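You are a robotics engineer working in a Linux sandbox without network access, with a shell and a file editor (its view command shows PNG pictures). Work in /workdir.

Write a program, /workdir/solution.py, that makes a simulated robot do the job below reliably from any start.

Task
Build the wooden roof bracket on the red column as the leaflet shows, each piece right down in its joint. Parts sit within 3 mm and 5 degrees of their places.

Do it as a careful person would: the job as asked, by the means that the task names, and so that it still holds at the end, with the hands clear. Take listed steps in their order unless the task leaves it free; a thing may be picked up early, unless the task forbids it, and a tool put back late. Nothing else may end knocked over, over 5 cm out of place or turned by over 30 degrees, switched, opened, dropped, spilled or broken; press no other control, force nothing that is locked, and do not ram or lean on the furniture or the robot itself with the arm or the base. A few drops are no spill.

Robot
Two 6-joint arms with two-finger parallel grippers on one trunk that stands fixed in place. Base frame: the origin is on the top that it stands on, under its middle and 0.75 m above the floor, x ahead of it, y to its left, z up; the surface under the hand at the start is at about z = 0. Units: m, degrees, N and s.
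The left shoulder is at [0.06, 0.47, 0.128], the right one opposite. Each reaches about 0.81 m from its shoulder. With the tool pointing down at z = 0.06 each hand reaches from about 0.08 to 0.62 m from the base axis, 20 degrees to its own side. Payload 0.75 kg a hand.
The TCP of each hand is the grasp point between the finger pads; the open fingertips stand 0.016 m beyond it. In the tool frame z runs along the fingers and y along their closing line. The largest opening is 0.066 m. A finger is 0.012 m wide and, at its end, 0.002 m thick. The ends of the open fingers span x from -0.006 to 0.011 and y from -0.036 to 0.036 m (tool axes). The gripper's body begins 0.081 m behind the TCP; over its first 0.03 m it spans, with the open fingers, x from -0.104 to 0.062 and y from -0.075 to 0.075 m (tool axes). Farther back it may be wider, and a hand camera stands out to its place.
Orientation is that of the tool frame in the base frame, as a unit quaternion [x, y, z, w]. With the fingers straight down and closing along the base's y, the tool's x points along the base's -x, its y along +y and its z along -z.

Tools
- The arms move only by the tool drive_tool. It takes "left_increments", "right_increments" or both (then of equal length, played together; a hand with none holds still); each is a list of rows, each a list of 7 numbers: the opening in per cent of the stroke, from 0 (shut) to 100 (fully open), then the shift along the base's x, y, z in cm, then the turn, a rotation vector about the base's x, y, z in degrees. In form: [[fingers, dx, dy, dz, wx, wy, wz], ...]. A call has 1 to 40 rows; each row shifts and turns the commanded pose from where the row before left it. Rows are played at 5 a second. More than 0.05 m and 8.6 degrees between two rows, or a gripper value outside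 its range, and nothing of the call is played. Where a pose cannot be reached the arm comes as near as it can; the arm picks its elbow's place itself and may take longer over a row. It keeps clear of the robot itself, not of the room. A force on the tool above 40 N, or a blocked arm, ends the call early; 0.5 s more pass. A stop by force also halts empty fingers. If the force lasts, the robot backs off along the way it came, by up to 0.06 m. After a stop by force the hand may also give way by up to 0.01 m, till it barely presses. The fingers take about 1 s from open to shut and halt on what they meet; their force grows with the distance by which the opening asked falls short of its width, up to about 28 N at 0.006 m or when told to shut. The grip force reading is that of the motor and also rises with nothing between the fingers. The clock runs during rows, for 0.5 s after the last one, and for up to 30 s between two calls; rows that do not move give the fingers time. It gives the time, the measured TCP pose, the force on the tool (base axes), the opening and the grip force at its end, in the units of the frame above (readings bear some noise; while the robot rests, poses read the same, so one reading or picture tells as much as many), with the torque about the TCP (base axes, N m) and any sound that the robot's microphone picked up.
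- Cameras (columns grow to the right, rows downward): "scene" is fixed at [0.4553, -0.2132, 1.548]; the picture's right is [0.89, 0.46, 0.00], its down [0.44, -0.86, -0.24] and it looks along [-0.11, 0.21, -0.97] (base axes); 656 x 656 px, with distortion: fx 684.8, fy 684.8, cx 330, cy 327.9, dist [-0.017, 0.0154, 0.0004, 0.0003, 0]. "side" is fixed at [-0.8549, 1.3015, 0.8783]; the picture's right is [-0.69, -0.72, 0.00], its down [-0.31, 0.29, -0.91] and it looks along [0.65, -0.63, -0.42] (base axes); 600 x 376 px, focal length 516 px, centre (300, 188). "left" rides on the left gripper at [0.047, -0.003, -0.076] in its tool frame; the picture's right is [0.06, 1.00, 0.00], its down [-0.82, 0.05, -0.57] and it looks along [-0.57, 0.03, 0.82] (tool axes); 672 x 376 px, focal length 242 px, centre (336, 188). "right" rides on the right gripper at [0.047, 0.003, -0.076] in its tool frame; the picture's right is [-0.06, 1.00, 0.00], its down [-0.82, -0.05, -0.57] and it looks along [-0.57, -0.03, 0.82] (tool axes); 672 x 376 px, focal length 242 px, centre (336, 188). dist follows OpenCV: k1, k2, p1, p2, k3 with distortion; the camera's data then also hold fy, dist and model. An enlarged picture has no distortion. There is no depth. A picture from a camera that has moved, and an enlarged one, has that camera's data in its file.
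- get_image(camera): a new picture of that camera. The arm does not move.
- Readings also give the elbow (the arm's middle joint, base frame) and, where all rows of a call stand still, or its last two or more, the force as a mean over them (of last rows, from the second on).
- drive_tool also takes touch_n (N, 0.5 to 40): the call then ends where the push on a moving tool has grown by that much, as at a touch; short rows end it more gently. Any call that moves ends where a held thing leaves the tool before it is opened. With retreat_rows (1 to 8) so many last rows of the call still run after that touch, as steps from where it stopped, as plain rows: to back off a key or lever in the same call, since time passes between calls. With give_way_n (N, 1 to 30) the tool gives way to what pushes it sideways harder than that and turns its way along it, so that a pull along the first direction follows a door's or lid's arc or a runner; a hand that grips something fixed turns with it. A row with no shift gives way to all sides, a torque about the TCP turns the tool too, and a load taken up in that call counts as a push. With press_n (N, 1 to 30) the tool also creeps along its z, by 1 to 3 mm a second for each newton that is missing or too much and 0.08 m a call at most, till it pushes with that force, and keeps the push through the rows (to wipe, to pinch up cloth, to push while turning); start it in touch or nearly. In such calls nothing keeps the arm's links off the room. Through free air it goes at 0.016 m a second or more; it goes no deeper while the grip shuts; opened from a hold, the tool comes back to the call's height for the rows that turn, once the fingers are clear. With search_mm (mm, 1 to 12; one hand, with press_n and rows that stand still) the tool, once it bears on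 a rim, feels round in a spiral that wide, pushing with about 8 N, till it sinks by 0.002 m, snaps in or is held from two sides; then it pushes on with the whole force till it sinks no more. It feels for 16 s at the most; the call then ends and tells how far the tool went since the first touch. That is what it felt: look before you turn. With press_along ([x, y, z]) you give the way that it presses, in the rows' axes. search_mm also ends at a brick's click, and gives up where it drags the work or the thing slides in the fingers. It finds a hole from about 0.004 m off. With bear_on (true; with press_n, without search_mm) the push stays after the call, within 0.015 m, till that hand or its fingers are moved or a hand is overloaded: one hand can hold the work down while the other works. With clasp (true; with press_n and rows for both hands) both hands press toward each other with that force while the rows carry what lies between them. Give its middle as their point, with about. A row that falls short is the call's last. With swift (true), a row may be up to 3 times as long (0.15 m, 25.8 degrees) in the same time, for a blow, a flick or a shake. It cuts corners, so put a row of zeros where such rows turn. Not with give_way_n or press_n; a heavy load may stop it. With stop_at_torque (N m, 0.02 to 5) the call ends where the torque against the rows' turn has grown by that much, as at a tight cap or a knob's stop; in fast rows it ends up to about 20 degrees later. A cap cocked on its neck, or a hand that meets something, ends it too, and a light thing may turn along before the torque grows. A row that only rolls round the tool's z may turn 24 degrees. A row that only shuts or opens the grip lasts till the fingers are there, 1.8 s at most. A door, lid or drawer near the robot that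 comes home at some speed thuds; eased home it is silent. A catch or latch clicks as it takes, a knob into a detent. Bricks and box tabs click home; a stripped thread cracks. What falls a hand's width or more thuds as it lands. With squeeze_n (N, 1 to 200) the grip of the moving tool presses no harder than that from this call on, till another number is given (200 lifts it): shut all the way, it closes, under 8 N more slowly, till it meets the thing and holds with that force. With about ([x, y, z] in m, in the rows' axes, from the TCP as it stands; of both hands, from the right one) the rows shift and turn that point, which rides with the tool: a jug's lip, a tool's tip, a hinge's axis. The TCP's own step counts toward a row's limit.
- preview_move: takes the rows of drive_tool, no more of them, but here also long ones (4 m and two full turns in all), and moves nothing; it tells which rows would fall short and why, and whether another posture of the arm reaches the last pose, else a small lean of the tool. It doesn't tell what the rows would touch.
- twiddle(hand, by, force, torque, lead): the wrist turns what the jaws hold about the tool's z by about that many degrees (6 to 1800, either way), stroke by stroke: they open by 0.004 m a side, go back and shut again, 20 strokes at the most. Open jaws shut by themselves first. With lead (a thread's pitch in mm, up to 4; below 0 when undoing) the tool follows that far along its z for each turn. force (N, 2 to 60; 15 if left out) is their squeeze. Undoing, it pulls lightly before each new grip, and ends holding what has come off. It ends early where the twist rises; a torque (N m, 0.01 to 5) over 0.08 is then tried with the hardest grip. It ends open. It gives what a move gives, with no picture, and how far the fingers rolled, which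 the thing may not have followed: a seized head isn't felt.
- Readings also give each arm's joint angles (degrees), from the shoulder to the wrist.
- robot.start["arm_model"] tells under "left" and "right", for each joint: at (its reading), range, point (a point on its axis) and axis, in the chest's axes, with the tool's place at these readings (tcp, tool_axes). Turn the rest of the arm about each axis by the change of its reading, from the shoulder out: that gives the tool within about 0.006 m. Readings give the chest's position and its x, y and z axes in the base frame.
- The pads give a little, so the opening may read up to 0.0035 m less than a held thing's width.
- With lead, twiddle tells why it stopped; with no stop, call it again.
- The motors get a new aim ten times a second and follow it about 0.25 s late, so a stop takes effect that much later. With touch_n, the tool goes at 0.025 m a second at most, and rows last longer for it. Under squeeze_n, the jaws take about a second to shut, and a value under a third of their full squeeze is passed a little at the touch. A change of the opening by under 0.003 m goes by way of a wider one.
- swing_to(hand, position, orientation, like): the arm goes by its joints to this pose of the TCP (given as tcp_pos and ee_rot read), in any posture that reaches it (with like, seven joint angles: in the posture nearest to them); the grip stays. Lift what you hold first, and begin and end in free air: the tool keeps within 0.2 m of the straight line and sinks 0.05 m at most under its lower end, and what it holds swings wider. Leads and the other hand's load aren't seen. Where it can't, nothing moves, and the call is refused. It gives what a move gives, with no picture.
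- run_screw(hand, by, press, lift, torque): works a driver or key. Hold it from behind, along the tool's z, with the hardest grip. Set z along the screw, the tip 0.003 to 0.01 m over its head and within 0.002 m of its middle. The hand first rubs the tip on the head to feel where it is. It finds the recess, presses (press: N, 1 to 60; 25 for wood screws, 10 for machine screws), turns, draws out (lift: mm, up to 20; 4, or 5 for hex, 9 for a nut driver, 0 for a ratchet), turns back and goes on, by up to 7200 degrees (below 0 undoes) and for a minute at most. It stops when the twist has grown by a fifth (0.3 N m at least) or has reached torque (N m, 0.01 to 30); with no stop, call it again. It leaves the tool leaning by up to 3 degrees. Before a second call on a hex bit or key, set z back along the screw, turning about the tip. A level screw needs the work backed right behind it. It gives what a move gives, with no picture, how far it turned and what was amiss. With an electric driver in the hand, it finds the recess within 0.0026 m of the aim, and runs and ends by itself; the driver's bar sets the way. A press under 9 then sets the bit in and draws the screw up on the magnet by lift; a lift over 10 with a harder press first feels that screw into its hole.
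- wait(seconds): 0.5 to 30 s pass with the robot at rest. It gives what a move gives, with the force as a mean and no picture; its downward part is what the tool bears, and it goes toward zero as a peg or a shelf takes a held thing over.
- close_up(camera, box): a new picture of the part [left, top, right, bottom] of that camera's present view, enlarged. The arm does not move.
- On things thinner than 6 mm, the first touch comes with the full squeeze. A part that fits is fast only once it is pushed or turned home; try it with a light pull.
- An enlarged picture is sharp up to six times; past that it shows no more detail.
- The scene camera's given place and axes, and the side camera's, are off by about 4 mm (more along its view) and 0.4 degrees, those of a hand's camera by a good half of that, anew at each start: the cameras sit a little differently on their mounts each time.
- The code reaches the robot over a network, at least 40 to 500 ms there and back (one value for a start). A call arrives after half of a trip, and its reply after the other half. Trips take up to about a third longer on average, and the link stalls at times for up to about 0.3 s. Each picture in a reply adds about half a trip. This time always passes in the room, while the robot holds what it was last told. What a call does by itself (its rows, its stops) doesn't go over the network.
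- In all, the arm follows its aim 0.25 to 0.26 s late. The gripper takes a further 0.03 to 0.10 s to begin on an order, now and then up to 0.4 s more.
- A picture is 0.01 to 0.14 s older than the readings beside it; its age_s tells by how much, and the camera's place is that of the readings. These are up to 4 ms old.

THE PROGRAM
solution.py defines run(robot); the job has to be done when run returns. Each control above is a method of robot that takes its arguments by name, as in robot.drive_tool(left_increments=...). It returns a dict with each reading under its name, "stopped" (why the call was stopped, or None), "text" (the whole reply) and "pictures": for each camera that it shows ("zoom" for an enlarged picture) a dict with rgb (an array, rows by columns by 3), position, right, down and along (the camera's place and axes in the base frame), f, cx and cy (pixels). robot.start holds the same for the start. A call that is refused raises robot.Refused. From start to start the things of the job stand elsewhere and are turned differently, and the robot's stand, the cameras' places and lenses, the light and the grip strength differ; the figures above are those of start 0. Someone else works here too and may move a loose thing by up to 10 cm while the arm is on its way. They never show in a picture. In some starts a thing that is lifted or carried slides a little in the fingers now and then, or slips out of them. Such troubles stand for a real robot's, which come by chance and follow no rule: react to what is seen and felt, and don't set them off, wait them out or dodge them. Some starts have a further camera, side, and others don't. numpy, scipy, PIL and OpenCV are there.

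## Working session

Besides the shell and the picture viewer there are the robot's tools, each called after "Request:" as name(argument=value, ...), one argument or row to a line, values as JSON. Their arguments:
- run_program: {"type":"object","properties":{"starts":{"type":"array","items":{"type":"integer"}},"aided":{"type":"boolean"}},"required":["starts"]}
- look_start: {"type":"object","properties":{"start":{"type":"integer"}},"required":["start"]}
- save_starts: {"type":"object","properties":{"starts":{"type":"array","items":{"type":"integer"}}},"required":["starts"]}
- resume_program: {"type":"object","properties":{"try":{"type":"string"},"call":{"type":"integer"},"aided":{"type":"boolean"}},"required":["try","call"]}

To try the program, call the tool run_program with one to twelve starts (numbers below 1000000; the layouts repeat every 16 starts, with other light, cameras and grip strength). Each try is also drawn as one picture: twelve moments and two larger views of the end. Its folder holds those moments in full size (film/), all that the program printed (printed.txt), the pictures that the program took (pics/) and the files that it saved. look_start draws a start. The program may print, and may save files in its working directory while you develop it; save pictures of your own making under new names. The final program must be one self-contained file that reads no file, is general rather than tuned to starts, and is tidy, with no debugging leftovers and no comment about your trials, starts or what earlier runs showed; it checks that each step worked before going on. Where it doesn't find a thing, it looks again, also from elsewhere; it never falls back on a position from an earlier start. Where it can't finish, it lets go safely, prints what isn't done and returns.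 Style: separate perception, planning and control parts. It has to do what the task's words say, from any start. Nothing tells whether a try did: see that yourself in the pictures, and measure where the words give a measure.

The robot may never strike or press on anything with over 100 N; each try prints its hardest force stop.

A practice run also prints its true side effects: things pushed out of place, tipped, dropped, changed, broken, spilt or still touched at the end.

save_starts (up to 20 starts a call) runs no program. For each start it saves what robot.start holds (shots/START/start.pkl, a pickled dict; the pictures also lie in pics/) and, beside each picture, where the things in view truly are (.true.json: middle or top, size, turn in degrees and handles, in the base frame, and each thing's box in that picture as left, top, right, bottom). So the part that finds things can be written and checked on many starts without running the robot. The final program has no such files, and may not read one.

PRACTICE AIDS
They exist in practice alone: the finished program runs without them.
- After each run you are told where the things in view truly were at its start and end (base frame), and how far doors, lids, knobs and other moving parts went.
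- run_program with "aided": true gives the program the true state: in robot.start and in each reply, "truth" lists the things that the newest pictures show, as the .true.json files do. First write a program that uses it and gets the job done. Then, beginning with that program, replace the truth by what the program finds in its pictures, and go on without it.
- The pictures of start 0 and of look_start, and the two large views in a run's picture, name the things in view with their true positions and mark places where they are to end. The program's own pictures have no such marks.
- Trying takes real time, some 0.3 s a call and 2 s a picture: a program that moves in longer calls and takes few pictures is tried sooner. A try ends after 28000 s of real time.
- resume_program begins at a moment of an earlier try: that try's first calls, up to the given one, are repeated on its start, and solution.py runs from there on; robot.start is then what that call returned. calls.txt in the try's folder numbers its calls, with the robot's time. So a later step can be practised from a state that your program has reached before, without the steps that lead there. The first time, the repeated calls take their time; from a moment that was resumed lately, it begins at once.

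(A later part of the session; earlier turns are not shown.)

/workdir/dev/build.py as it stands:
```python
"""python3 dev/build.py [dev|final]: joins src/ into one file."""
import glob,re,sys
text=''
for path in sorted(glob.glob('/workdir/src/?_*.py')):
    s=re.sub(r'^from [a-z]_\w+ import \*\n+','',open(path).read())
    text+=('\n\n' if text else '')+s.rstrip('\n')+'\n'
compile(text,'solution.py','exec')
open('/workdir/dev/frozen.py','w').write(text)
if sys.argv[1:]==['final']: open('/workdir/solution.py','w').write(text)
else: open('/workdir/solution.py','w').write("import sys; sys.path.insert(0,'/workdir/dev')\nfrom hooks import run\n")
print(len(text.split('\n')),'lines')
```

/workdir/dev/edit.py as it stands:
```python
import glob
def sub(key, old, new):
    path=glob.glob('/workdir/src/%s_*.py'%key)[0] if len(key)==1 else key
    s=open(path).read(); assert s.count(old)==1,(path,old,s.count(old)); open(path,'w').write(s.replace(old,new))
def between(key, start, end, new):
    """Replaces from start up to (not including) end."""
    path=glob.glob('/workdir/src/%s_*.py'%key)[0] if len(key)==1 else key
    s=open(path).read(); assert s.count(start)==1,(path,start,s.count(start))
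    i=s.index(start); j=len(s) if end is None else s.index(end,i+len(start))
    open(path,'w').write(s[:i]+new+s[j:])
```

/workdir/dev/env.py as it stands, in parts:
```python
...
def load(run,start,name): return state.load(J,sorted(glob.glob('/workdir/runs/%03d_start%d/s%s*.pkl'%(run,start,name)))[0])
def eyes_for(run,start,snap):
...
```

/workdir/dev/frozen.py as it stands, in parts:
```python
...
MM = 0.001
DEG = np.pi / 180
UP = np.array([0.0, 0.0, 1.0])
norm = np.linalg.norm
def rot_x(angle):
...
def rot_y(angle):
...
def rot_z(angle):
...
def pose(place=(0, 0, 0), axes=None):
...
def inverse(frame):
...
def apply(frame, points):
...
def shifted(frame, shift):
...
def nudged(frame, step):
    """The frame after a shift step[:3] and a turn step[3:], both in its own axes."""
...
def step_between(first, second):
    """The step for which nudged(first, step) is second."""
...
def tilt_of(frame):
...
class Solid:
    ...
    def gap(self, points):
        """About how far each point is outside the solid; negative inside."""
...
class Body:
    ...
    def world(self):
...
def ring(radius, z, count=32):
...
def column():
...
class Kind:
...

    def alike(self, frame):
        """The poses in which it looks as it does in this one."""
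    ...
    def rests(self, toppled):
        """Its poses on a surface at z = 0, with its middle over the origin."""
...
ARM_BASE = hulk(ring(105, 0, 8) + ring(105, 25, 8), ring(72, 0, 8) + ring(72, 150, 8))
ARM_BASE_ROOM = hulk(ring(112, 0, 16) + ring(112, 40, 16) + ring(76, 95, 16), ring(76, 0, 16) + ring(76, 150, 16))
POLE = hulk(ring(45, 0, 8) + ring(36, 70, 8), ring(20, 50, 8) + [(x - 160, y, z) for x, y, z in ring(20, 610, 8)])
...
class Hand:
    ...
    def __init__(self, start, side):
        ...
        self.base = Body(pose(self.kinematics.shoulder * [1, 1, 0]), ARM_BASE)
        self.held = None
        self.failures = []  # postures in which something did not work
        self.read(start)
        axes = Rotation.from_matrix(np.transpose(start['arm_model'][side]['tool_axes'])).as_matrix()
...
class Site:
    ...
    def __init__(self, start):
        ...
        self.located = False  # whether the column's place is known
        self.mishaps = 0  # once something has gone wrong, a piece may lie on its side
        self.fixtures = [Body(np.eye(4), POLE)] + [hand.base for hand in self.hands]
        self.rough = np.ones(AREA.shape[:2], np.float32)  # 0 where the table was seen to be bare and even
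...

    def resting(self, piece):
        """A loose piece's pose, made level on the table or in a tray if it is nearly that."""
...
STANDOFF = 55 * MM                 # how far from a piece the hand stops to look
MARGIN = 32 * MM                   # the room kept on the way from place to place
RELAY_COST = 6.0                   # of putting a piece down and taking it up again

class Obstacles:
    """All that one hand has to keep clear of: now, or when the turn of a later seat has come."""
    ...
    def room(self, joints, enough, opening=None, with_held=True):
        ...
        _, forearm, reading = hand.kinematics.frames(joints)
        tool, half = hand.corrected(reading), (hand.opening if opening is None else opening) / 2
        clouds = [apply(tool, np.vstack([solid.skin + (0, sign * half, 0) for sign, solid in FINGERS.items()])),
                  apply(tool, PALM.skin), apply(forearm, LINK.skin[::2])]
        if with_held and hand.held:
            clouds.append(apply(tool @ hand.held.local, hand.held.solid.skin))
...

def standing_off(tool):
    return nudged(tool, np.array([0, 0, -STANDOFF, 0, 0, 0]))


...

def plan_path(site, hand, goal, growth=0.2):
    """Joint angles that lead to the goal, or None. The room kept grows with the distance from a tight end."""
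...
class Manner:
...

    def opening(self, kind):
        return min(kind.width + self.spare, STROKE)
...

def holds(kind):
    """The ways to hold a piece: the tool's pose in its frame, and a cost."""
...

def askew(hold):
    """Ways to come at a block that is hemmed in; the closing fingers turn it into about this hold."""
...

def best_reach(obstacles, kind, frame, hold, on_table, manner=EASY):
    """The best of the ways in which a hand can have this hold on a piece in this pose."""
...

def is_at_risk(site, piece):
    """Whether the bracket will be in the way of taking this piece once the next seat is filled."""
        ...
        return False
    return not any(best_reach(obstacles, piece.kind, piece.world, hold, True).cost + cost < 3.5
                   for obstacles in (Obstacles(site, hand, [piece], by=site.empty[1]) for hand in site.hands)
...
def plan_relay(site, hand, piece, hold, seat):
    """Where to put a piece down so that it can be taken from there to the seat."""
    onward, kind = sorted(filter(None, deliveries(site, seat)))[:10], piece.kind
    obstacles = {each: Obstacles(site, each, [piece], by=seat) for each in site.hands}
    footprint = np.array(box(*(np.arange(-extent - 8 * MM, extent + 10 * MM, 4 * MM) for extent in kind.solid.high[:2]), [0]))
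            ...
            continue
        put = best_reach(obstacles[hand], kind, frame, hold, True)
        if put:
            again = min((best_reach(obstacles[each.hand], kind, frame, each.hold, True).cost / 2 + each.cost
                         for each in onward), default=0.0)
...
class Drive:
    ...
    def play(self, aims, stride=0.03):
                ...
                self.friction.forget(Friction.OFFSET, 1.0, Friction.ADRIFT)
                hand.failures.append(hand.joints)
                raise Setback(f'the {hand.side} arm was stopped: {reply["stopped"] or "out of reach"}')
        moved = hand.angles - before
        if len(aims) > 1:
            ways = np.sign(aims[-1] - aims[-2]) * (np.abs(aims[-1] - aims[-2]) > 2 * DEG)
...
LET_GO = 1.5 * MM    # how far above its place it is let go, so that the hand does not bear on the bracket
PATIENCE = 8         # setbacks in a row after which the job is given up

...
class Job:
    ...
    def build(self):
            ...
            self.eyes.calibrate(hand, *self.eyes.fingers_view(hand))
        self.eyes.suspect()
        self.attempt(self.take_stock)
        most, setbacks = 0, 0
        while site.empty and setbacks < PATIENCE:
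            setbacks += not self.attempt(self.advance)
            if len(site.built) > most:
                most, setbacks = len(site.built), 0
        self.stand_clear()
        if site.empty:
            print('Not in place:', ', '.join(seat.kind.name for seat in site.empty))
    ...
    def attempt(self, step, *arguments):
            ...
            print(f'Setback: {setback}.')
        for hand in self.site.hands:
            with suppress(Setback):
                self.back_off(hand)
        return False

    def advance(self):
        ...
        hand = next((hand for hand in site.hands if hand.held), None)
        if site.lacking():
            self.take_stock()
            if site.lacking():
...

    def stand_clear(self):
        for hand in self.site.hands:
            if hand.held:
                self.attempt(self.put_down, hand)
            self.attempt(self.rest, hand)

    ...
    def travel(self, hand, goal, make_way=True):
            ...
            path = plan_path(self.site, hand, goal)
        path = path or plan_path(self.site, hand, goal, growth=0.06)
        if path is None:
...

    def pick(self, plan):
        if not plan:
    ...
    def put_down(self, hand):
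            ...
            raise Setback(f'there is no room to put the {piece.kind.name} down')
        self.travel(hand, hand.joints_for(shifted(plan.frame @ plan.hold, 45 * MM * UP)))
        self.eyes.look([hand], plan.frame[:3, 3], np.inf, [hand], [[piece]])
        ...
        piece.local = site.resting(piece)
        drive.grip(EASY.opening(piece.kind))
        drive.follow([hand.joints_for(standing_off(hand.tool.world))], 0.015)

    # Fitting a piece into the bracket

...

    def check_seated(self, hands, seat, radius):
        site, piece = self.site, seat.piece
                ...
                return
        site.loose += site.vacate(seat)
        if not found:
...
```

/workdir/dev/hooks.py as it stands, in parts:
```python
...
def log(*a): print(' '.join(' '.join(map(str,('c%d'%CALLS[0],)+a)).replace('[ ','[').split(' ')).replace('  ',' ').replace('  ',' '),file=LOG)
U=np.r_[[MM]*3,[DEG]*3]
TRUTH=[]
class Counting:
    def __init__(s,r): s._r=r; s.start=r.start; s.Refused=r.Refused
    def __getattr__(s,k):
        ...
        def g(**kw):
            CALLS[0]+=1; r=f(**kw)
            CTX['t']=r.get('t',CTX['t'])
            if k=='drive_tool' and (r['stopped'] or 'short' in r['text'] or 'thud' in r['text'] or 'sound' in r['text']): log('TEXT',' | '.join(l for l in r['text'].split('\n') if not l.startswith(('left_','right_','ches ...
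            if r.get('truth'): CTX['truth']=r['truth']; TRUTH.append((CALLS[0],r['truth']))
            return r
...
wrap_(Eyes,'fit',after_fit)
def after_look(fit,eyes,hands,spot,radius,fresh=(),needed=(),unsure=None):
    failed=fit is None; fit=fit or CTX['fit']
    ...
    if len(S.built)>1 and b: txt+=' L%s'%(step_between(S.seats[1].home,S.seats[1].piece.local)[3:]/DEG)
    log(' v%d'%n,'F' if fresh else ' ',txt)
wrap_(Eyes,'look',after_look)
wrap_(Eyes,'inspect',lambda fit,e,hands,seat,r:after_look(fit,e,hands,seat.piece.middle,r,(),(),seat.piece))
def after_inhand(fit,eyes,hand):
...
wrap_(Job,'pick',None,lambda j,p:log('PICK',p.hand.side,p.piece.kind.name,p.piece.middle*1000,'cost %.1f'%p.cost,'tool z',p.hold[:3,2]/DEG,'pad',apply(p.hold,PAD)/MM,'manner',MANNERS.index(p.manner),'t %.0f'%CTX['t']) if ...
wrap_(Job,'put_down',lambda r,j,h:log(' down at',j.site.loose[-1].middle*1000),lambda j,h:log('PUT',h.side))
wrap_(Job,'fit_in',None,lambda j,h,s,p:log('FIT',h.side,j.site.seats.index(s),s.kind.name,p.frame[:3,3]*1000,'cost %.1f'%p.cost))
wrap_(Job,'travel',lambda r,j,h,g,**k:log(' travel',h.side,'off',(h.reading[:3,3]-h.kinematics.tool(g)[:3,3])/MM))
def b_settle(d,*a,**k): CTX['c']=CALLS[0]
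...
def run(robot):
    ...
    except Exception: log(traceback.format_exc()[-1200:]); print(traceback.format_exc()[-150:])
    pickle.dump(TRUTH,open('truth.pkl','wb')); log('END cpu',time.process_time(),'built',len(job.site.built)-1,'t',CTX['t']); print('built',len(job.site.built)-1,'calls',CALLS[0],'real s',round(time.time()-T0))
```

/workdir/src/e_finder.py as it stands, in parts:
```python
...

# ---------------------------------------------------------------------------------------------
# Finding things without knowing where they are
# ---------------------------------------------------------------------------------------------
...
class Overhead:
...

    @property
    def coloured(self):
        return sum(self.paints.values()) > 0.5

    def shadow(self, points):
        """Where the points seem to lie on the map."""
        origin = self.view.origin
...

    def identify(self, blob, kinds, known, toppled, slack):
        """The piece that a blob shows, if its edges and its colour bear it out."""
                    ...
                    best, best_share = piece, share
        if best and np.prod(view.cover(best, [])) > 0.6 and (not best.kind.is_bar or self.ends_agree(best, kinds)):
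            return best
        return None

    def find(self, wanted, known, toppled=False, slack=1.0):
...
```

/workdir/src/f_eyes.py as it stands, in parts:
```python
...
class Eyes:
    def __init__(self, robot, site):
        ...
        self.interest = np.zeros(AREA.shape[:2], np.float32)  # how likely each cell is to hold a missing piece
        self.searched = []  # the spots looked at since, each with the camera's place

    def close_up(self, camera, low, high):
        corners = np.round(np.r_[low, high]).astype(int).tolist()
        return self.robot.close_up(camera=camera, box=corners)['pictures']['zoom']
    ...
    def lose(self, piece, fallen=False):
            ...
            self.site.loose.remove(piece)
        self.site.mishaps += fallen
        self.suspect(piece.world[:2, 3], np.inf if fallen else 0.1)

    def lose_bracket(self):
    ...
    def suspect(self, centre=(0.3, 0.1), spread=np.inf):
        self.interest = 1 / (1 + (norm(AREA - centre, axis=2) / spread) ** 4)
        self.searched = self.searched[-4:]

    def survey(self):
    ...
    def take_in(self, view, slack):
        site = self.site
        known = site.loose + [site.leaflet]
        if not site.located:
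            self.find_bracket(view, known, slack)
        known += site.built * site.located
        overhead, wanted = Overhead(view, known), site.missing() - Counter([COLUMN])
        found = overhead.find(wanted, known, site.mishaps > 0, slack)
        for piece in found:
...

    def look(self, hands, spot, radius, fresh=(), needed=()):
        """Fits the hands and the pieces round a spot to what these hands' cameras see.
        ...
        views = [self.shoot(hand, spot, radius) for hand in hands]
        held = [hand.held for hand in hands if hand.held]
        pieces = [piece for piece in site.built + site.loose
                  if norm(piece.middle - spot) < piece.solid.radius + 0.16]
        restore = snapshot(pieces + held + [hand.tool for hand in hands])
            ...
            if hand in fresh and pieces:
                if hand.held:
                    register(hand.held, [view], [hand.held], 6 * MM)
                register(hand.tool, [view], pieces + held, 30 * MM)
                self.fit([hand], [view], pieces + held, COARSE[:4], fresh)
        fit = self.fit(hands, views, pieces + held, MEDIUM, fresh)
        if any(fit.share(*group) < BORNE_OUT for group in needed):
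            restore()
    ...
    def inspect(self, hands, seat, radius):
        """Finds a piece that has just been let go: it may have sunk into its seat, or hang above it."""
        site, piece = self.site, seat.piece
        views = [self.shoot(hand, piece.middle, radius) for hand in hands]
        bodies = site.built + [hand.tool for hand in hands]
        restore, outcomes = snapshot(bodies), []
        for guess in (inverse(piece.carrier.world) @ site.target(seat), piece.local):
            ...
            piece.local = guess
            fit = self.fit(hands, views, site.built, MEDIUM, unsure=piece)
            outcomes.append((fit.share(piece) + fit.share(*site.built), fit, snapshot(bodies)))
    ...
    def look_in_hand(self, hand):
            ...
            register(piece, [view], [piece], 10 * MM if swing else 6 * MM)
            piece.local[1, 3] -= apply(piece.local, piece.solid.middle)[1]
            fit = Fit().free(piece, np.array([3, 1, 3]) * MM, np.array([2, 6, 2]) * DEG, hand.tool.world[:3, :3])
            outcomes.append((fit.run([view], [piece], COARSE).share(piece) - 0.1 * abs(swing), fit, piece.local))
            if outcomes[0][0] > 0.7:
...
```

```bash
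cd /workdir/dev; cat > /tmp/t.py <<'E'
import sys; sys.path.insert(0,'/workdir/dev')
from env import *
import re
out=pickle.load(open('/workdir/runs/031_start3/out.pkl','rb')); base=np.array([.06,-.47,0])
data=[]
for az,rel,lean,roll,z,P,text in out:
    m=re.search(r'\(row (\d+): ([^;]*); short by ([\d.]+) m and ([\d.]+)',text)
    k=int(m[1])-1
    if k and float(m[3])<.01: data.append((shifted(P[k],float(m[3])*rot_z(az*DEG)[:,0]),(az,rel,lean,roll,z)))
res=[]
for op in (46,56,66):
  clouds=[apply(T,np.vstack([s.skin+(0,sg*op/2000,0) for sg,s in FINGERS.items()]+[PALM.skin]))-base for T,_ in data]
  for n,turn in ((8,0),(8,22.5),(32,0)):
    for z1 in (20,35,50,65,80):
      for r2,z2 in ((50,90),(70,90),(70,130),(50,130)):
        B=hulk([tuple(rot_z(turn*DEG)@p) for p in ring(105,0,n)+ring(105,z1,n)+ring(r2,z2,n)])
        g=np.array([B.gap(c).min() for c in clouds])*1000
        res.append((g.std(),g.mean(),g.min(),g.max(),op,n,turn,z1,r2,z2,g))
res.sort(key=lambda r:r[0])
for r in res[:6]+[r for r in res if r[5]==32][:3]+[r for r in res if r[4]==46][:2]: print(np.round(r[:-1],1))
print(np.round(res[0][-1]))
E
python3 /tmp/t.py
```

```text
[ 3.5 10.4  2.3 17.8 66.  32.   0.  65.  70.  90. ]
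[ 3.6 10.4  2.3 17.8 66.  32.   0.  65.  50.  90. ]
[ 3.6  9.2  1.3 15.7 66.  32.   0.  80.  50.  90. ]
[ 3.6  9.2  0.9 15.7 66.  32.   0.  80.  70.  90. ]
[  3.7  10.1   2.3  17.8  66.   32.    0.   65.   50.  130. ]
[ 3.8 14.4  6.8 23.5 66.   8.  22.5 65.  50.  90. ]
[ 3.5 10.4  2.3 17.8 66.  32.   0.  65.  70.  90. ]
[ 3.6 10.4  2.3 17.8 66.  32.   0.  65.  50.  90. ]
[ 3.6  9.2  1.3 15.7 66.  32.   0.  80.  50.  90. ]
[ 6.5 12.9  1.1 24.1 46.  32.   0.  65.  50.  90. ]
[ 6.6 13.   1.1 24.1 46.  32.   0.  65.  70.  90. ]
[ 6. 12.  4. 11.  6. 11.  5. 10.  8. 12.  5. 11. 14. 14. 13. 14. 13. 16. 13. 15.  9.  7.  9. 11.  9. 13. 10.  6.  6. 10.  8.  9.  2. 11.  4. 10. 14. 12. 12. 12.  9. 10. 13.  6. 14. 18. 13. 15.]
```

```bash
cd /workdir/dev; cat > /tmp/t.py <<'E'
import sys; sys.path.insert(0,'/workdir/dev')
from env import *
orig=Overhead.identify
ims=[]
def ident(self,blob,kinds,known,toppled,slack):
    p=orig(self,blob,kinds,known,toppled,slack)
    if p:
        view=View(self.view.picture,self.view.camera,self.view.screens+known); loc=p.local.copy()
        sh=Fit().free(p,.0001,.001).run([view],[p],FINE[-1:]).share(p); p.local=loc
        REC.append((round(sh,2),round(float(np.prod(view.cover(p,[]))),2),p.kind.name[:5]))
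        if sh<.62:
            c=view.project(p.middle).astype(int); im=overlay(view,[p]); r=60; ims.append(cv2.resize(im[max(0,c[1]-r):c[1]+r,max(0,c[0]-r):c[0]+r],(240,240)))
    return p
Overhead.identify=ident
for st in (3,14,4,10,9,11,15,6):
    f=sorted(glob.glob('/workdir/runs/030_start%d/*take*'%st))[0]; REC=[]
    snap=state.load(J,f); e=eyes_for(30,st,snap); e.take_in(*snap[4:6]); print(st,len(REC),sorted(REC)[:4],'mincover',min(r[1] for r in REC))
sheet(ims,6,'/tmp/a.png')
E
python3 /tmp/t.py
```

```text
3 15 [(0.64, 0.91, 'small'), (0.7, 0.89, 'small'), (0.7, 0.91, 'small'), (0.75, 0.91, 'large')] mincover 0.84
14 16 [(0.77, 0.9, 'small'), (0.77, 0.95, 'small'), (0.78, 0.86, 'small'), (0.78, 0.87, 'small')] mincover 0.86
4 16 [(0.69, 0.88, 'small'), (0.71, 0.95, 'small'), (0.75, 0.87, 'small'), (0.76, 0.9, 'small')] mincover 0.85
10 16 [(0.65, 0.93, 'small'), (0.68, 0.88, 'small'), (0.7, 0.97, 'small'), (0.71, 0.85, 'small')] mincover 0.79
9 15 [(0.58, 0.93, 'small'), (0.71, 0.94, 'small'), (0.74, 0.9, 'small'), (0.75, 0.91, 'small')] mincover 0.86
11 16 [(0.7, 0.92, 'small'), (0.7, 0.93, 'small'), (0.73, 0.94, 'small'), (0.76, 0.97, 'short')] mincover 0.91
15 16 [(0.72, 0.94, 'small'), (0.73, 0.92, 'large'), (0.75, 0.91, 'small'), (0.76, 0.94, 'small')] mincover 0.82
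6 14 [(0.68, 0.95, 'small'), (0.71, 0.66, 'small'), (0.71, 0.96, 'small'), (0.72, 0.94, 'small')] mincover 0.66
```

View /tmp/a.png

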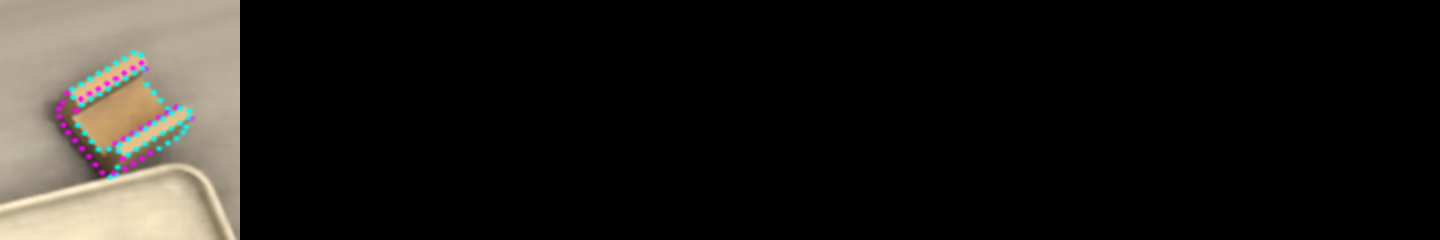

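```bash
cd /workdir/dev; grep FOUND ../runs/030_start3/log.txt | head -12; cat > /tmp/t.py <<'E'
import sys; sys.path.insert(0,'/workdir/dev')
from env import *
orig=Overhead.identify
ims=[]
def ident(self,blob,kinds,known,toppled,slack):
    p=orig(self,blob,kinds,known,toppled,slack)
    if p:
        view=View(self.view.picture,self.view.camera,self.view.screens+known); loc=p.local.copy()
        sh=Fit().free(p,.0001,.001).run([view],[p],FINE[-1:]).share(p); p.local=loc
        print(f[-32:],round(sh,2),round(float(np.prod(view.cover(p,[]))),2),p.kind.name[:5],p.middle*1000,'blob',blob.sum()*4)
        c=view.project(p.middle).astype(int); im=overlay(view,[p]); r=50; ims.append(cv2.resize(im[max(0,c[1]-r):c[1]+r,max(0,c[0]-r):c[0]+r],(200,200)))
    return p
Overhead.identify=ident
for st in (3,9,6,14):
  for f in sorted(glob.glob('/workdir/runs/030_start%d/*take*'%st))[1:]:
    snap=state.load(J,f); e=eyes_for(30,st,snap); e.take_in(*snap[4:6])
sheet(ims,7,'/tmp/a.png')
E
python3 /tmp/t.py
```

```text
c13 v1 FOUND 14 missing {'small block': 1} tilted []
c15 v3 FOUND 14 missing {'small block': 1} tilted []
c17 v5 FOUND 15 missing {} tilted []
c27 v8 FOUND 15 missing {} tilted []
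c485 v128 FOUND 2 missing {'small block': 1} tilted []
c487 v130 FOUND 2 missing {'small block': 1} tilted []
c496 v131 FOUND 2 missing {'small block': 1} tilted []
c498 v133 FOUND 2 missing {'small block': 1} tilted []
c500 v135 FOUND 3 missing {} tilted []
c516 v139 FOUND 1 missing {'small block': 1, 'green beam': 1} tilted []
c518 v141 FOUND 1 missing {'small block': 1, 'green beam': 1} tilted []
c520 v143 FOUND 2 missing {'green beam': 1} tilted []
r/runs/030_start3/s0017_take.pkl 0.51 0.91 small [633.2 753.5  14.2] blob 16360
r/runs/030_start3/s0027_take.pkl 0.73 0.9 large [  98.7 -221.8   17.5] blob 3296
r/runs/030_start3/s0500_take.pkl 0.8 0.8 small [ 159.3 -534.2   13. ] blob 728
r/runs/030_start3/s0520_take.pkl 0.58 0.62 small [ 140.8 -550.9   12.5] blob 580
r/runs/030_start3/s0524_take.pkl 0.9 0.74 green [280.9 129.8  15.4] blob 4080
r/runs/030_start9/s0015_take.pkl 0.95 0.93 blue  [248.7 604.1  15.3] blob 4724
r/runs/030_start6/s0019_take.pkl 0.86 0.87 large [ 296.9 -343.3   25.3] blob 3508
r/runs/030_start6/s0019_take.pkl 0.88 0.79 small [ 221.9 -489.1   12.3] blob 776
r/runs/030_start6/s0102_take.pkl 0.87 0.88 short [365.1 236.6  15.8] blob 3108
r/runs/030_start6/s0665_take.pkl 0.82 0.93 small [ 423.6 -324.2   15.6] blob 884
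r/runs/030_start6/s0772_take.pkl 0.92 0.92 brack [320.1 -16.1  98.1] blob 11904
/runs/030_start14/s0541_take.pkl 0.74 0.89 small [ 293.7 -134.8   11.7] blob 828
/runs/030_start14/s0628_take.pkl 0.95 0.95 blue  [276.7 309.1  12.4] blob 5896
```

View /tmp/a.png

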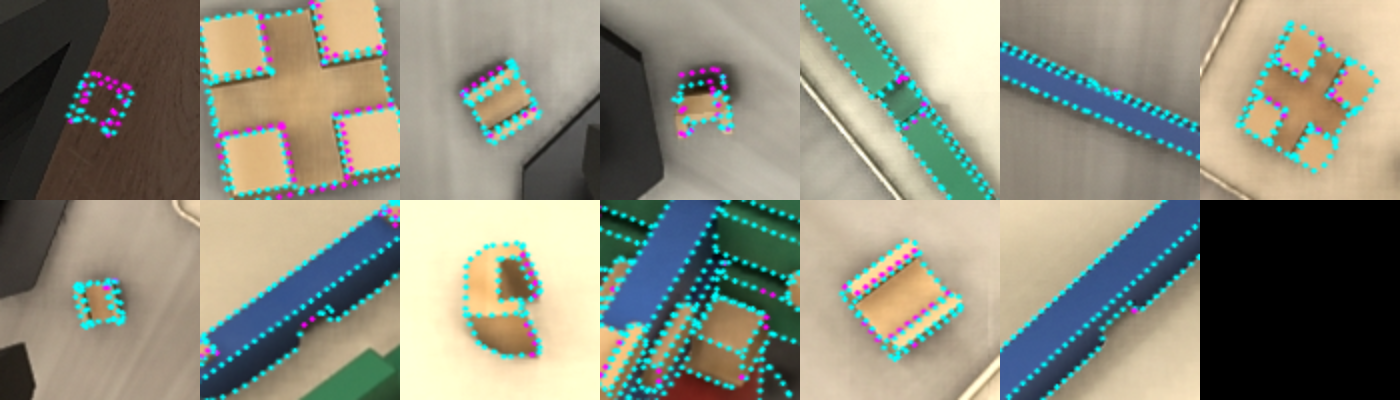

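```bash
cd /workdir; cat > /tmp/e4.py <<'E'
import sys; sys.path.insert(0,'/workdir/dev')
from edit import *
# ---- parts
sub('b','''ARM_BASE_ROOM = hulk(ring(112, 0, 16) + ring(112, 40, 16) + ring(76, 95, 16), ring(76, 0, 16) + ring(76, 150, 16))''',
'''ARM_BASE_ROOM = hulk(ring(105, 0, 16) + ring(105, 65, 16) + ring(72, 90, 16), ring(72, 0, 16) + ring(72, 150, 16))''')
sub('b','''    def alike(self, frame):''','''    @property
    def core(self):
        """The middle of its body, without pegs."""
        return 11 * MM * UP if self.is_bar else self.solid.middle

    def alike(self, frame):''')
# ---- model
sub('c','''        self.held = None
        self.failures''','''        self.held = None
        self.setbacks = 0   # since it took that piece
        self.failures''')
sub('c','''        piece.local[1, 3] -= apply(piece.local, piece.solid.middle)[1]
        self.held = piece
''','''        piece.local[1, 3] -= apply(piece.local, piece.kind.core)[1]
        self.held, self.setbacks = piece, 0
''')
sub('c','''        self.mishaps = 0  # once something has gone wrong, a piece may lie on its side
''','')
sub('c','''    def resting(self, piece):''','''    def uppermost(self):
        """The seats of the pieces on which nothing rests."""
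        filled = [seat for seat in self.seats[1:] if seat.piece]
        return [seat for seat in filled if not any(seat in above.guides for above in filled)]

    def resting(self, piece):''')
# ---- finder
sub('e','''    def identify(self, blob''','''    def stands_out(self, piece):
        """Whether a piece is more than a patch of something larger of its colour."""
        inner = grown(self.covered([piece]), 1)
        return self.paints[piece.kind.colour][grown(inner, 4) & ~inner].mean() < 0.4

    def identify(self, blob''')
sub('e','''        if best and np.prod(view.cover(best, [])) > 0.6 and (not best.kind.is_bar or self.ends_agree(best, kinds)):
            return best
        return None
''','''        if not best or np.prod(view.cover(best, [])) < 0.6 or not self.stands_out(best):
            return None
        return best if not best.kind.is_bar or self.ends_agree(best, kinds) else None
''')
# ---- eyes
sub('f','''        self.searched = []  # the spots looked at since, each with the camera's place
''','''        self.searched = []      # the spots looked at since, each with the camera's place
        self.disturbed = False  # once a piece has been lost, it may lie on its side
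        self.due = True         # whether the table has to be looked over before the work goes on
''')
sub('f','''        self.site.mishaps += fallen
        self.suspect(piece.world[:2, 3], np.inf if fallen else 0.1)
''','''        self.disturbed = True
        self.suspect(piece.world[:2, 3], 0.25 if fallen else 0.1)
''')
sub('f','''        self.searched = self.searched[-4:]
''','''        self.searched, self.due = self.searched[-4:], True
''')
sub('f','site.mishaps > 0, slack','self.disturbed, slack')
sub('f','''    def look(self, hands, spot, radius, fresh=(), needed=()):''','''    def look(self, hands, spot, radius, fresh=(), needed=(), share=BORNE_OUT):''')
sub('f','''        if any(fit.share(*group) < BORNE_OUT for group in needed):''','''        if any(fit.share(*group) < share for group in needed):''')
sub('f','''        bodies = site.built + [hand.tool for hand in hands]
''','''        held = [hand.held for hand in hands if hand.held]
        bodies = site.built + held + [hand.tool for hand in hands]
''')
sub('f','''fit = self.fit(hands, views, site.built, MEDIUM, unsure=piece)''','''fit = self.fit(hands, views, site.built + held, MEDIUM, unsure=piece)''')
sub('f','''        """Finds a piece that has just been let go: it may have sunk into its seat, or hang above it."""''','''        """Finds the piece of a seat: it may have sunk into its place, or hang above it."""''')
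sub('f','''            piece.local[1, 3] -= apply(piece.local, piece.solid.middle)[1]''','''            piece.local[1, 3] -= apply(piece.local, piece.kind.core)[1]''')
# ---- planner
sub('g','''class Obstacles:''','''def finger_skin(opening):
    return np.vstack([solid.skin + (0, sign * opening / 2, 0) for sign, solid in FINGERS.items()])


class Obstacles:''')
between('g','''        tool, half = hand.corrected(reading)''','''        if with_held and hand.held:''','''        tool, fingers = hand.corrected(reading), finger_skin(hand.opening if opening is None else opening)
        clouds = [apply(tool, fingers), apply(tool, PALM.skin), apply(forearm, LINK.skin[::2])]
''')
sub('g','''def standing_off(tool):
    return nudged(tool, np.array([0, 0, -STANDOFF, 0, 0, 0]))
''','''def standing_off(tool, distance=STANDOFF):
    return tool @ pose(-distance * UP)
''')
between('g','''def plan_path(''','''# ---------------------------------------------------------------------------------------------
# Grasps''','''def length_of(*route):
    """About how far the hand goes through these postures."""
    return norm(np.diff(route, axis=0) * (0.55, 0.55, 0.45, 0.2, 0.25, 0.13), axis=1).sum()


def grow_route(is_open, starts, goals):
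    """Lets two trees of routes grow towards random postures and towards each other, till they meet."""
    random = np.random.default_rng(0)
    for turn in range(400):
        ends = (starts[0][0], goals[0][0])
        aim = random.normal(random.uniform(np.min(ends, 0), np.max(ends, 0)), np.array([25, 20, 25, 25, 25, 30]) * DEG)
        tips = []
        for tree in (starts, goals)[::(-1) ** turn]:
            route = min(tree, key=lambda each: length_of(each[-1], aim))
            for step in np.linspace(route[-1], aim, int(length_of(route[-1], aim) / 0.06) + 2)[1:]:
                if not is_open(route[-1], step):
                    break
                route = route + [step]
                tree.append(route)
            aim = route[-1]
            tips.append(route)
        if np.allclose(tips[0][-1], tips[1][-1]):
            whole = (tips[0] + tips[1][::-1])[::(-1) ** turn]
            route = [0]
            while route[-1] < len(whole) - 1:
                later = range(len(whole) - 1, route[-1] + 1, -1)
                route.append(next((index for index in later if is_open(whole[route[-1]], whole[index])), route[-1] + 1))
            return [whole[index] for index in route]
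    return None


def plan_path(site, hand, goal, thorough=False):
    """Joint angles that lead to the goal, or None. The room kept grows with the distance from a tight end."""
    obstacles, start = Obstacles(site, hand, other_hand=True), hand.joints
    ends = [(hand.tool_at(joints)[:3, 3], obstacles.room(joints, MARGIN) - 3 * MM) for joints in (start, goal)]
    if ends[1][1] < 0:
        return None
    least_leeway = min(-3 * DEG, hand.kinematics.leeway(start) - DEG)
    growth, verdicts = 0.1 if thorough else 0.2, {}

    def is_free(joints):
        place = hand.tool_at(joints)[:3, 3]
        need = min(MARGIN, *(room + growth * norm(place - end) for end, room in ends))
        return hand.kinematics.leeway(joints) > least_leeway and obstacles.room(joints, need) >= need

    def is_open(first, second):
        key = (first.tobytes(), second.tobytes())
        if key not in verdicts:
            shares = np.linspace(1, 0, int(length_of(first, second) / 0.015) + 1, endpoint=False)
            verdicts[key] = all(is_free(first + share * (second - first)) for share in np.r_[shares[::4], shares])
        return verdicts[key]

    def climbs(end):
        """Open routes from an end up into free air."""
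        firsts = [[end, lifted(hand, end, 0.04)], [end, *way_out(obstacles, end)]]
        routes = [[end]] + firsts + [first + [rise(hand, first[-1], height)] for first in firsts
                                     for rise in (swung_up, lifted) for height in (0.07, 0.16)]
        return [route for route in routes if all(itertools.starmap(is_open, zip(route, route[1:])))]

    ups, downs = climbs(start), climbs(goal)
    inward = [[np.r_[drawn_in(hand, end[WAIST], 0.3)[:5], end[5]]] for end in (start, goal)]
    for middles in ([[]], inward + [inward[0] + inward[1]]):
        routes = [up + middle + down[::-1] for up in ups for middle in middles for down in downs]
        for route in sorted(routes, key=lambda each: length_of(*each)):
            if all(itertools.starmap(is_open, zip(route, route[1:]))):
                return route
    return grow_route(is_open, ups, downs) if thorough else None


''')
between('g','''    def opening(self, kind):''','''def holds(kind):''','''    def opening(self, kind, hold):
        return min(2 * np.abs(between_fingers(kind, hold)[:, 1]).max() + self.spare, STROKE)


EASY, NARROW = Manner(0.0, 18 * MM), Manner(2.0, 11 * MM)
MANNERS = (EASY, NARROW, Manner(7.0, 14 * MM, True), Manner(12.0, 8 * MM, give=3 * MM),
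           Manner(16.0, 11 * MM, True, 6 * MM), Manner(25.0, 7 * MM, give=8 * MM))


def between_fingers(kind, hold):
    """The points of a piece that are beside the fingertips, in the tool's frame."""
    points = apply(inverse(hold), kind.solid.skin)
    return points[np.abs(points[:, 0] - PAD[0]) < 16 * MM]


''')
sub('g','''def askew(hold):''','''def odd_holds(piece):
    """More ways to hold a piece that has toppled, each with a cost."""
    kind = piece.kind
    closings = (rot_x(90 * DEG), rot_x(-90 * DEG)) if kind.is_bar else (rot_z(90 * DEG),)
    for closing, pitch, x in itertools.product((np.eye(3), *closings), np.arange(0, 360, 15) * DEG,
                                               {grip[0] for grip in kind.grips}):
        axes = closing @ rot_y(pitch)
        downward = -piece.world[2, :3] @ axes[:, 2]
        if tilt_of(piece.world) > 10 * DEG and downward > 0.6:
            yield pose(kind.core + (x * MM, 0, 0) - axes @ (PAD + 3.5 * MM * UP), axes), 4 * (1 - downward) + abs(x) / 120


def askew(hold):''')
between('g','''def best_reach(''','''def is_at_risk''','''def best_reach(obstacles, kind, frame, hold, manner=EASY, gate=None):
    """The best of the ways in which a hand can have this hold on a piece: on the table, or under a gate."""
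    hand, best, opening = obstacles.hand, Reach(np.inf), manner.opening(kind, hold)
    for turned in kind.alike(frame):
        tool = turned @ hold
        joints = hand.joints_for(tool)
        cost = strain(hand, joints)
        if cost < best.cost:
            before = hand.joints_for(shifted(tool, gate * UP) if gate else standing_off(tool))
            before = swung_up(hand, before, 40 * MM) if gate else before
            cost = max(cost, strain(hand, before))
        if cost < best.cost:
            room = obstacles.room(joints, 12 * MM, opening, with_held=False)
            for later in np.linspace(joints, before, 3)[1:] if room > 1.5 * MM else ():
                room = min(room, obstacles.room(later, 16 * MM, opening, with_held=False) - 4 * MM)
            if room > 1.5 * MM:
                best = min(best, Reach(cost + 3 * MM / room, hand, turned, hold))
    return best


def delivery(obstacles, target, seat, hold):
    """How a hand can bring a piece to its seat. It must not hold it by an edge, and has to see the joint."""
    by_edge = np.any(np.abs(apply(hold, PAD)[:2]) > seat.kind.solid.high[:2] - 5 * MM)
    _, down, ahead = apply(inverse(hold @ obstacles.hand.camera.local), -45 * MM * UP)
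    if by_edge or abs(down) > 0.75 * ahead:
        return Reach(np.inf)
    return best_reach(obstacles, seat.kind, target, hold, gate=seat.gates[0])


def plan_delivery(site, hand, seat):
    return delivery(Obstacles(site, hand), site.target(seat), seat, inverse(hand.held.local))


def deliveries(site, seat):
    """For each hand and each hold: how it can bring a piece to the seat."""
    options, target = [], site.target(seat)
    for hand in site.hands:
        obstacles = Obstacles(site, hand, by=seat)
        for hold, cost in holds(seat.kind):
            reach = delivery(obstacles, target, seat, hold)
            options.append(Reach(reach.cost + cost, hand, reach.frame, hold))
    return options


def best_pick(site, seat, pieces):
    """Which of these pieces to take for the seat, by which hand and how; it may have to be taken anew on the way."""
    onward, options = deliveries(site, seat), []
    for manner, piece, hand in itertools.product(MANNERS, pieces, site.hands):
        obstacles = Obstacles(site, hand, [piece], give=manner.give)
        base_cost = manner.cost + 8 * min(0.25, norm(piece.middle - site.column.middle))
        own = [each for each in onward if each.hand is hand and seat is site.empty[0]]
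        for (hold, cost), direct in itertools.zip_longest([*holds(seat.kind), *odd_holds(piece)], own):
            cost = base_cost + (direct.cost if direct else RELAY_COST + cost + min(onward).cost)
            turned = manner.askew and seat.kind is SMALL
            options += [(Reach(cost + extra, hand, None, approach, piece, manner), obstacles, hold, bool(direct))
                        for approach, extra in (askew(hold) if turned else [(hold, 0.0)])]
    best, relays = Reach(np.inf), 0
    for option, obstacles, hold, direct in sorted(options, key=lambda each: each[0]):
        if not option < best or relays > 20:
            break
        reach = best_reach(obstacles, seat.kind, option.piece.world, option.hold, option.manner)
        option.cost, option.frame = option.cost + reach.cost / 2, reach.frame
        if option < best:
            relays += not direct
            if (direct or plan_relay(site, option.hand, option.piece, hold, seat)
                    or plan_hand_over(site, option.hand, seat.kind, hold)):
                best = option
    return best


''')
sub('g','''piece.kind, piece.world, hold, True).cost + cost < 3.5''','''piece.kind, piece.world, hold).cost + cost < 3.5''')
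sub('g','''    onward, kind = sorted(filter(None, deliveries(site, seat)))[:10], piece.kind
''','''    if apply(hold, np.vstack([finger_skin(STROKE), PALM.skin]))[:, 2].min() < 0:
        return Reach(np.inf)
    onward, kind = sorted(filter(None, deliveries(site, seat)))[:10], piece.kind
''')
sub('g','''kind, frame, hold, True)
        if put:''','''kind, frame, hold)
        if put:''')
sub('g','''kind, frame, each.hold, True).cost''','''kind, frame, each.hold).cost''')
sub('g','''# ---------------------------------------------------------------------------------------------
# Viewpoints''','''def gap_between_hands(kind, first, second):
    """The room between two hands, each open, that come to these holds on one piece or leave them."""
    skin = np.vstack([finger_skin(NARROW.opening(kind, first)), PALM.skin])
    half, gaps = NARROW.opening(kind, second) / 2, []
    for backs in ((0, 0), (0.02, 0), (0.05, 0), (0, 0.02), (0, 0.05)):
        points = apply(inverse(standing_off(second, backs[1])) @ standing_off(first, backs[0]), skin)
        gaps += [PALM.gap(points).min()] + [solid.gap(points - (0, sign * half, 0)).min() for sign, solid in FINGERS.items()]
    return min(gaps)


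def plan_hand_over(site, giver, kind, hold):
    """Where in the air the other hand can take a piece over, by a hold in which it can be set down upright."""
    taker, matches = site.other(giver), []
    for (other, cost), turn in itertools.product(holds(kind), kind.alike(np.eye(4))):
        gap = gap_between_hands(kind, hold, turn @ other)
        if gap > 2 * MM:
            matches.append(Reach(cost + 15 * MM / min(gap, 20 * MM), taker, None, turn @ other))
    random, options = np.random.default_rng(0), []
    for _ in range(2500):
        frame = pose(random.uniform((0.2, -0.2, 0.22), (0.42, 0.2, 0.4)), Rotation.from_quat(random.normal(size=4)).as_matrix())
        giving = giver.joints_for(frame @ hold)
        for match in sorted(matches)[:8] if strain(giver, giving) < 2 else ():
            taking = [taker.joints_for(standing_off(frame @ match.hold, back)) for back in (0, WIDE_STANDOFF)]
            cost = match.cost + strain(giver, giving) + max(strain(taker, joints) for joints in taking)
            options.append((Reach(cost, taker, frame, match.hold, manner=NARROW), giving, taking))
    obstacles = {hand: Obstacles(site, hand) for hand in site.hands}
    for option, giving, taking in sorted(options, key=lambda each: each[0]):
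        if option and all(obstacles[hand].room(joints, MARGIN) >= MARGIN
                          for hand, joints in ((giver, giving), *((taker, joints) for joints in taking))):
            return option
    return Reach(np.inf)


# ---------------------------------------------------------------------------------------------
# Viewpoints''')
sub('g','''MARGIN = 32''','''WIDE_STANDOFF = 85 * MM            # the same, for a piece in the other hand
MARGIN = 32''')
# ---- job
between('i','''        self.eyes.suspect()
        self.attempt(self.take_stock)''','''        self.stand_clear()
        if site.empty:''','''        self.eyes.suspect()
        most, effort = 0, 0
        while site.empty and effort < PATIENCE:
            effort += 1 if self.attempt(self.advance) else 3
            if len(site.built) > most:
                most, effort = len(site.built), 0
''')
sub('i','''PATIENCE = 8         # setbacks in a row after which the job is given up''','''PATIENCE = 60        # steps without progress after which the job is given up; a setback counts as three''')
sub('i','''        for hand in self.site.hands:
            with suppress(Setback):
                self.back_off(hand)''','''        for hand in self.site.hands:
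            hand.setbacks += 1
            with suppress(Setback):
                self.back_off(hand)''')
between('i','''        if site.lacking():
            self.take_stock()''','''    def stand_clear''','''        if site.lacking() or (self.eyes.due and site.missing()):
            self.take_stock()
            if site.lacking():
                self.eyes.disturbed = True
                self.eyes.suspect()
                raise Setback(f'no {site.lacking().name} is in sight')
        elif not hand:
            self.pick(plan_pick(site))
        elif hand.held.kind is seat.kind and hand.setbacks % 3 < 2 and (plan := plan_delivery(site, hand, seat)):
            self.fit_in(hand, seat, plan)
        else:
            self.pass_on(hand)

''')
sub('i','''            if hand.held:
                self.attempt(self.put_down, hand)
            self.attempt(self.rest, hand)''','''            self.attempt(self.rest, hand)''')
sub('i','''    def stand_clear(self):
''','''    def stand_clear(self):
        for hand in self.site.hands * 3:
            if hand.held:
                self.attempt(self.pass_on, hand)
''')
sub('i','''plan_path(self.site, hand, goal, growth=0.06)''','''plan_path(self.site, hand, goal, thorough=True)''')
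sub('i','''        site = self.site
        for hand in site.hands:
            with suppress(Setback):
                self.rest(hand, 100 * DEG)''','''        site, self.eyes.due = self.site, False
        for hand in site.hands:
            with suppress(Setback):
                self.rest(hand, 100 * DEG)''')
between('i','''    def pick(self, plan):''','''        self.travel(hand, hand.joints_for(shifted(plan.frame @ plan.hold, 45''','''    def grasp(self, plan, standoff=STANDOFF, make_way=True):
        """Closes a hand on a loose piece."""
        site, hand, piece = self.site, plan.hand, plan.piece
        drive, hold = self.drives[hand], inverse(piece.world) @ plan.frame @ plan.hold
        radius = np.inf if piece.kind.is_bar else 0.08
        near = PAD[2] - between_fingers(piece.kind, hold)[:, 2].min() + 12 * MM

        def tool(back=0.0):
            return standing_off(piece.world @ hold, back)

        def fail(reason, lost=False):
            hand.failures.append(hand.joints)
            if lost:
                self.eyes.lose(piece)
            raise Setback(reason)

        drive.opening = plan.manner.opening(piece.kind, hold)
        self.travel(hand, hand.joints_for(tool(standoff)), make_way)
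        if not self.eyes.look([hand], tool()[:3, 3], radius, [hand], [[piece]], 0.5):
            fail(f'the {piece.kind.name} is not where it was', lost=True)
        drive.follow([hand.joints_for(tool(near))], 0.015)
        if not self.eyes.look([hand], tool()[:3, 3], 0.7 * radius, (), [[piece]], 0.55):
            fail(f'the {piece.kind.name} is not where it was', lost=True)
        if Obstacles(site, hand, [piece], give=plan.manner.give).room(hand.joints_for(tool()), 0.0) < -2 * MM:
            fail(f'there is no room for the fingers beside the {piece.kind.name}')
        drive.settle(hand.tool, tool(near), ROUGHLY if plan.manner is EASY else FOR_GRASP, tries=6)
        drive.follow([hand.joints_for(tool(MM))], 0.004)
        short = -step_between(tool(), hand.tool.world)[2]
        on_rim = np.clip(21 * MM - apply(hold, PAD)[2], 0, 8 * MM)  # how much higher the fingers still get a hold
        goal = tool(min(short, on_rim) if short > 4 * MM else 0.0)
        drive.settle(hand.tool, goal, FOR_GRASP, tries=4)
        if not drive.within(drive.misfit(hand.tool, goal, FOR_GRASP)[0], 2.5):
            fail(f'the fingers do not get down beside the {piece.kind.name}')
        drive.grip(0.0)
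        if abs(hand.opening - 2 * piece.kind.core[2] if abs(hold[2, 1]) > 0.7 else hand.opening - piece.kind.width) > 4 * MM:
            fail(f'the {piece.kind.name} was missed', lost=True)
        site.loose.remove(piece)
        hand.take(piece)

    def pick(self, plan):
        if not plan:
            self.eyes.suspect()
            raise Setback(f'no {self.site.empty[0].kind.name} can be reached')
        hand = plan.hand
        self.grasp(plan)
        self.drives[hand].follow([lifted(hand, hand.joints, 25 * MM), hand.joints_for(standing_off(hand.tool.world))], 0.015)
        self.eyes.look_in_hand(hand)

    def pass_on(self, hand):
        """Gets rid of a piece that cannot go to its seat as it is held."""
        site, piece, hold = self.site, hand.held, inverse(hand.held.local)
        if plan := plan_relay(site, hand, piece, hold, site.seat_for(piece.kind)):
            self.put_down(hand, plan)
        elif plan := plan_hand_over(site, hand, piece.kind, hold):
            self.hand_over(hand, plan)
        else:
            raise Setback(f'there is no room to put the {piece.kind.name} down')

    def hand_over(self, giver, plan):
        site, piece = self.site, giver.held
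        self.travel(giver, giver.joints_for(plan.frame @ inverse(piece.local)))
        self.eyes.look_in_hand(giver)
        held = piece.local
        site.loose.append(giver.give_up())
        plan.piece, plan.frame = piece, piece.world
        try:
            self.grasp(plan, WIDE_STANDOFF, make_way=False)
        except Setback:
            site.loose = [each for each in site.loose if each is not piece]
            piece.local = giver.tool.world @ held
            giver.take(piece)
            self.let_go(plan.hand, self.drives[plan.hand].opening or plan.hand.opening + NARROW.spare)
            raise
        self.let_go(giver, giver.opening + NARROW.spare)
        self.eyes.look_in_hand(plan.hand)

    def let_go(self, hand, opening):
        """Opens a hand and draws it back."""
        self.drives[hand].grip(min(opening, STROKE))
        self.drives[hand].follow([hand.joints_for(standing_off(hand.tool.world))], 0.015)

    def put_down(self, hand, plan):
        site, drive, piece = self.site, self.drives[hand], hand.held
''')
sub('i','''        drive.grip(EASY.opening(piece.kind))
        drive.follow([hand.joints_for(standing_off(hand.tool.world))], 0.015)
''','''        self.let_go(hand, hand.opening + EASY.spare)
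''')
sub('i','''        drive.grip(EASY.opening(piece.kind))
        drive.rise(45 * MM)
        self.check_seated(insertion.hands, seat, insertion.radius + 15 * MM)
''','''        drive.grip(min(piece.kind.width + EASY.spare, STROKE))
        drive.rise(45 * MM)
        self.check_neighbours(insertion.hands, self.check_seated(insertion.hands, seat))
''')
between('i','''    def check_seated(''','''        site.loose += site.vacate(seat)''','''    def check_neighbours(self, hands, fit):
        """Looks closely at each piece that lies on top and did not show as it should in this fit."""
        for seat in self.site.uppermost():
            if fit.expected[seat.piece] > 25 and fit.share(seat.piece) < BORNE_OUT:
                self.check_seated(hands, seat)

    def check_seated(self, hands, seat):
        """Makes sure that a piece is down in its joint, and gives the fit that shows it."""
        site, piece = self.site, seat.piece
        for wider in (1.0, 1.6):
            fit = self.eyes.inspect(hands, seat, wider * (85 * MM if piece.kind.is_bar else 60 * MM))
            found = fit.share(piece) > BORNE_OUT
            if found and np.all(np.abs(step_between(site.target(seat), piece.world)) < SEATED):
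                return fit
''')
sub('i','''            hand.failures.append(hand.joints)
            raise Setback(f'the {piece.kind.name} does not go into its joint')''','''            hand.failures.append(hand.joints)
            drive.rise(25 * MM)
            self.check_neighbours(insertion.hands, self.eyes.look(insertion.hands, insertion.target[:3, 3], 0.12))
            raise Setback(f'the {piece.kind.name} does not go into its joint')''')
# ---- hooks
H='/workdir/dev/hooks.py'
sub(H,"needed=(),unsure=None):","needed=(),share=None,unsure=None):")
sub(H,"after_look(fit,e,hands,seat.piece.middle,r,(),(),seat.piece))","after_look(fit,e,hands,seat.piece.middle,r,(),(),None,seat.piece))")
sub(H,"""lambda r,j,h:log(' down at',j.site.loose[-1].middle*1000),lambda j,h:log('PUT',h.side))""","""lambda r,j,h,p:log(' down at',j.site.loose[-1].middle*1000),lambda j,h,p:log('PUT',h.side))
wrap_(Job,'hand_over',None,lambda j,h,p:log('HANDOVER',h.side,p.frame[:3,3]*1000,'cost %.1f'%p.cost,'pad',apply(p.hold,PAD)/MM,'z',p.hold[:3,2]/DEG))""")
sub(H,"lambda r,j,h,g,**k:log(' travel'","lambda r,j,h,g,*a,**k:log(' travel'")
sub(H,"            CTX['t']=r.get('t',CTX['t'])\n","            CTX['t']=r.get('t',CTX['t'])\n            if k=='drive_tool': MOVES.append((CALLS[0],list(kw)[0][:-11],{n:v for n,v in r.items() if n.startswith(list(kw)[0][:4])}))\n")
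sub(H,"TRUTH=[]\n","TRUTH=[]; MOVES=[]; LOOKS=[]\n")
sub(H,"    log(' v%d'%n,'F' if fresh","    LOOKS.append((CALLS[0],bool(fresh),failed,[(h.side,h.reading,h.tool.local,h.held.world if h.held else None) for h in hands],[p.world for p in S.built]))\n    log(' v%d'%n,'F' if fresh")
sub(H,"pickle.dump(TRUTH,open('truth.pkl','wb'));","pickle.dump(TRUTH,open('truth.pkl','wb')); pickle.dump((MOVES,LOOKS),open('moves.pkl','wb'));")
E
python3 /tmp/e4.py && python3 dev/build.py; grep -n "mishaps\|\.opening(" src/*.py | cut -c1-140
```

```text
2397 lines
src/g_planner.py:253:    hand, best, opening = obstacles.hand, Reach(np.inf), manner.opening(kind, hold)
src/g_planner.py:370:    skin = np.vstack([finger_skin(NARROW.opening(kind, first)), PALM.skin])
src/g_planner.py:371:    half, gaps = NARROW.opening(kind, second) / 2, []
src/i_job.py:220:        drive.opening = plan.manner.opening(piece.kind, hold)
```

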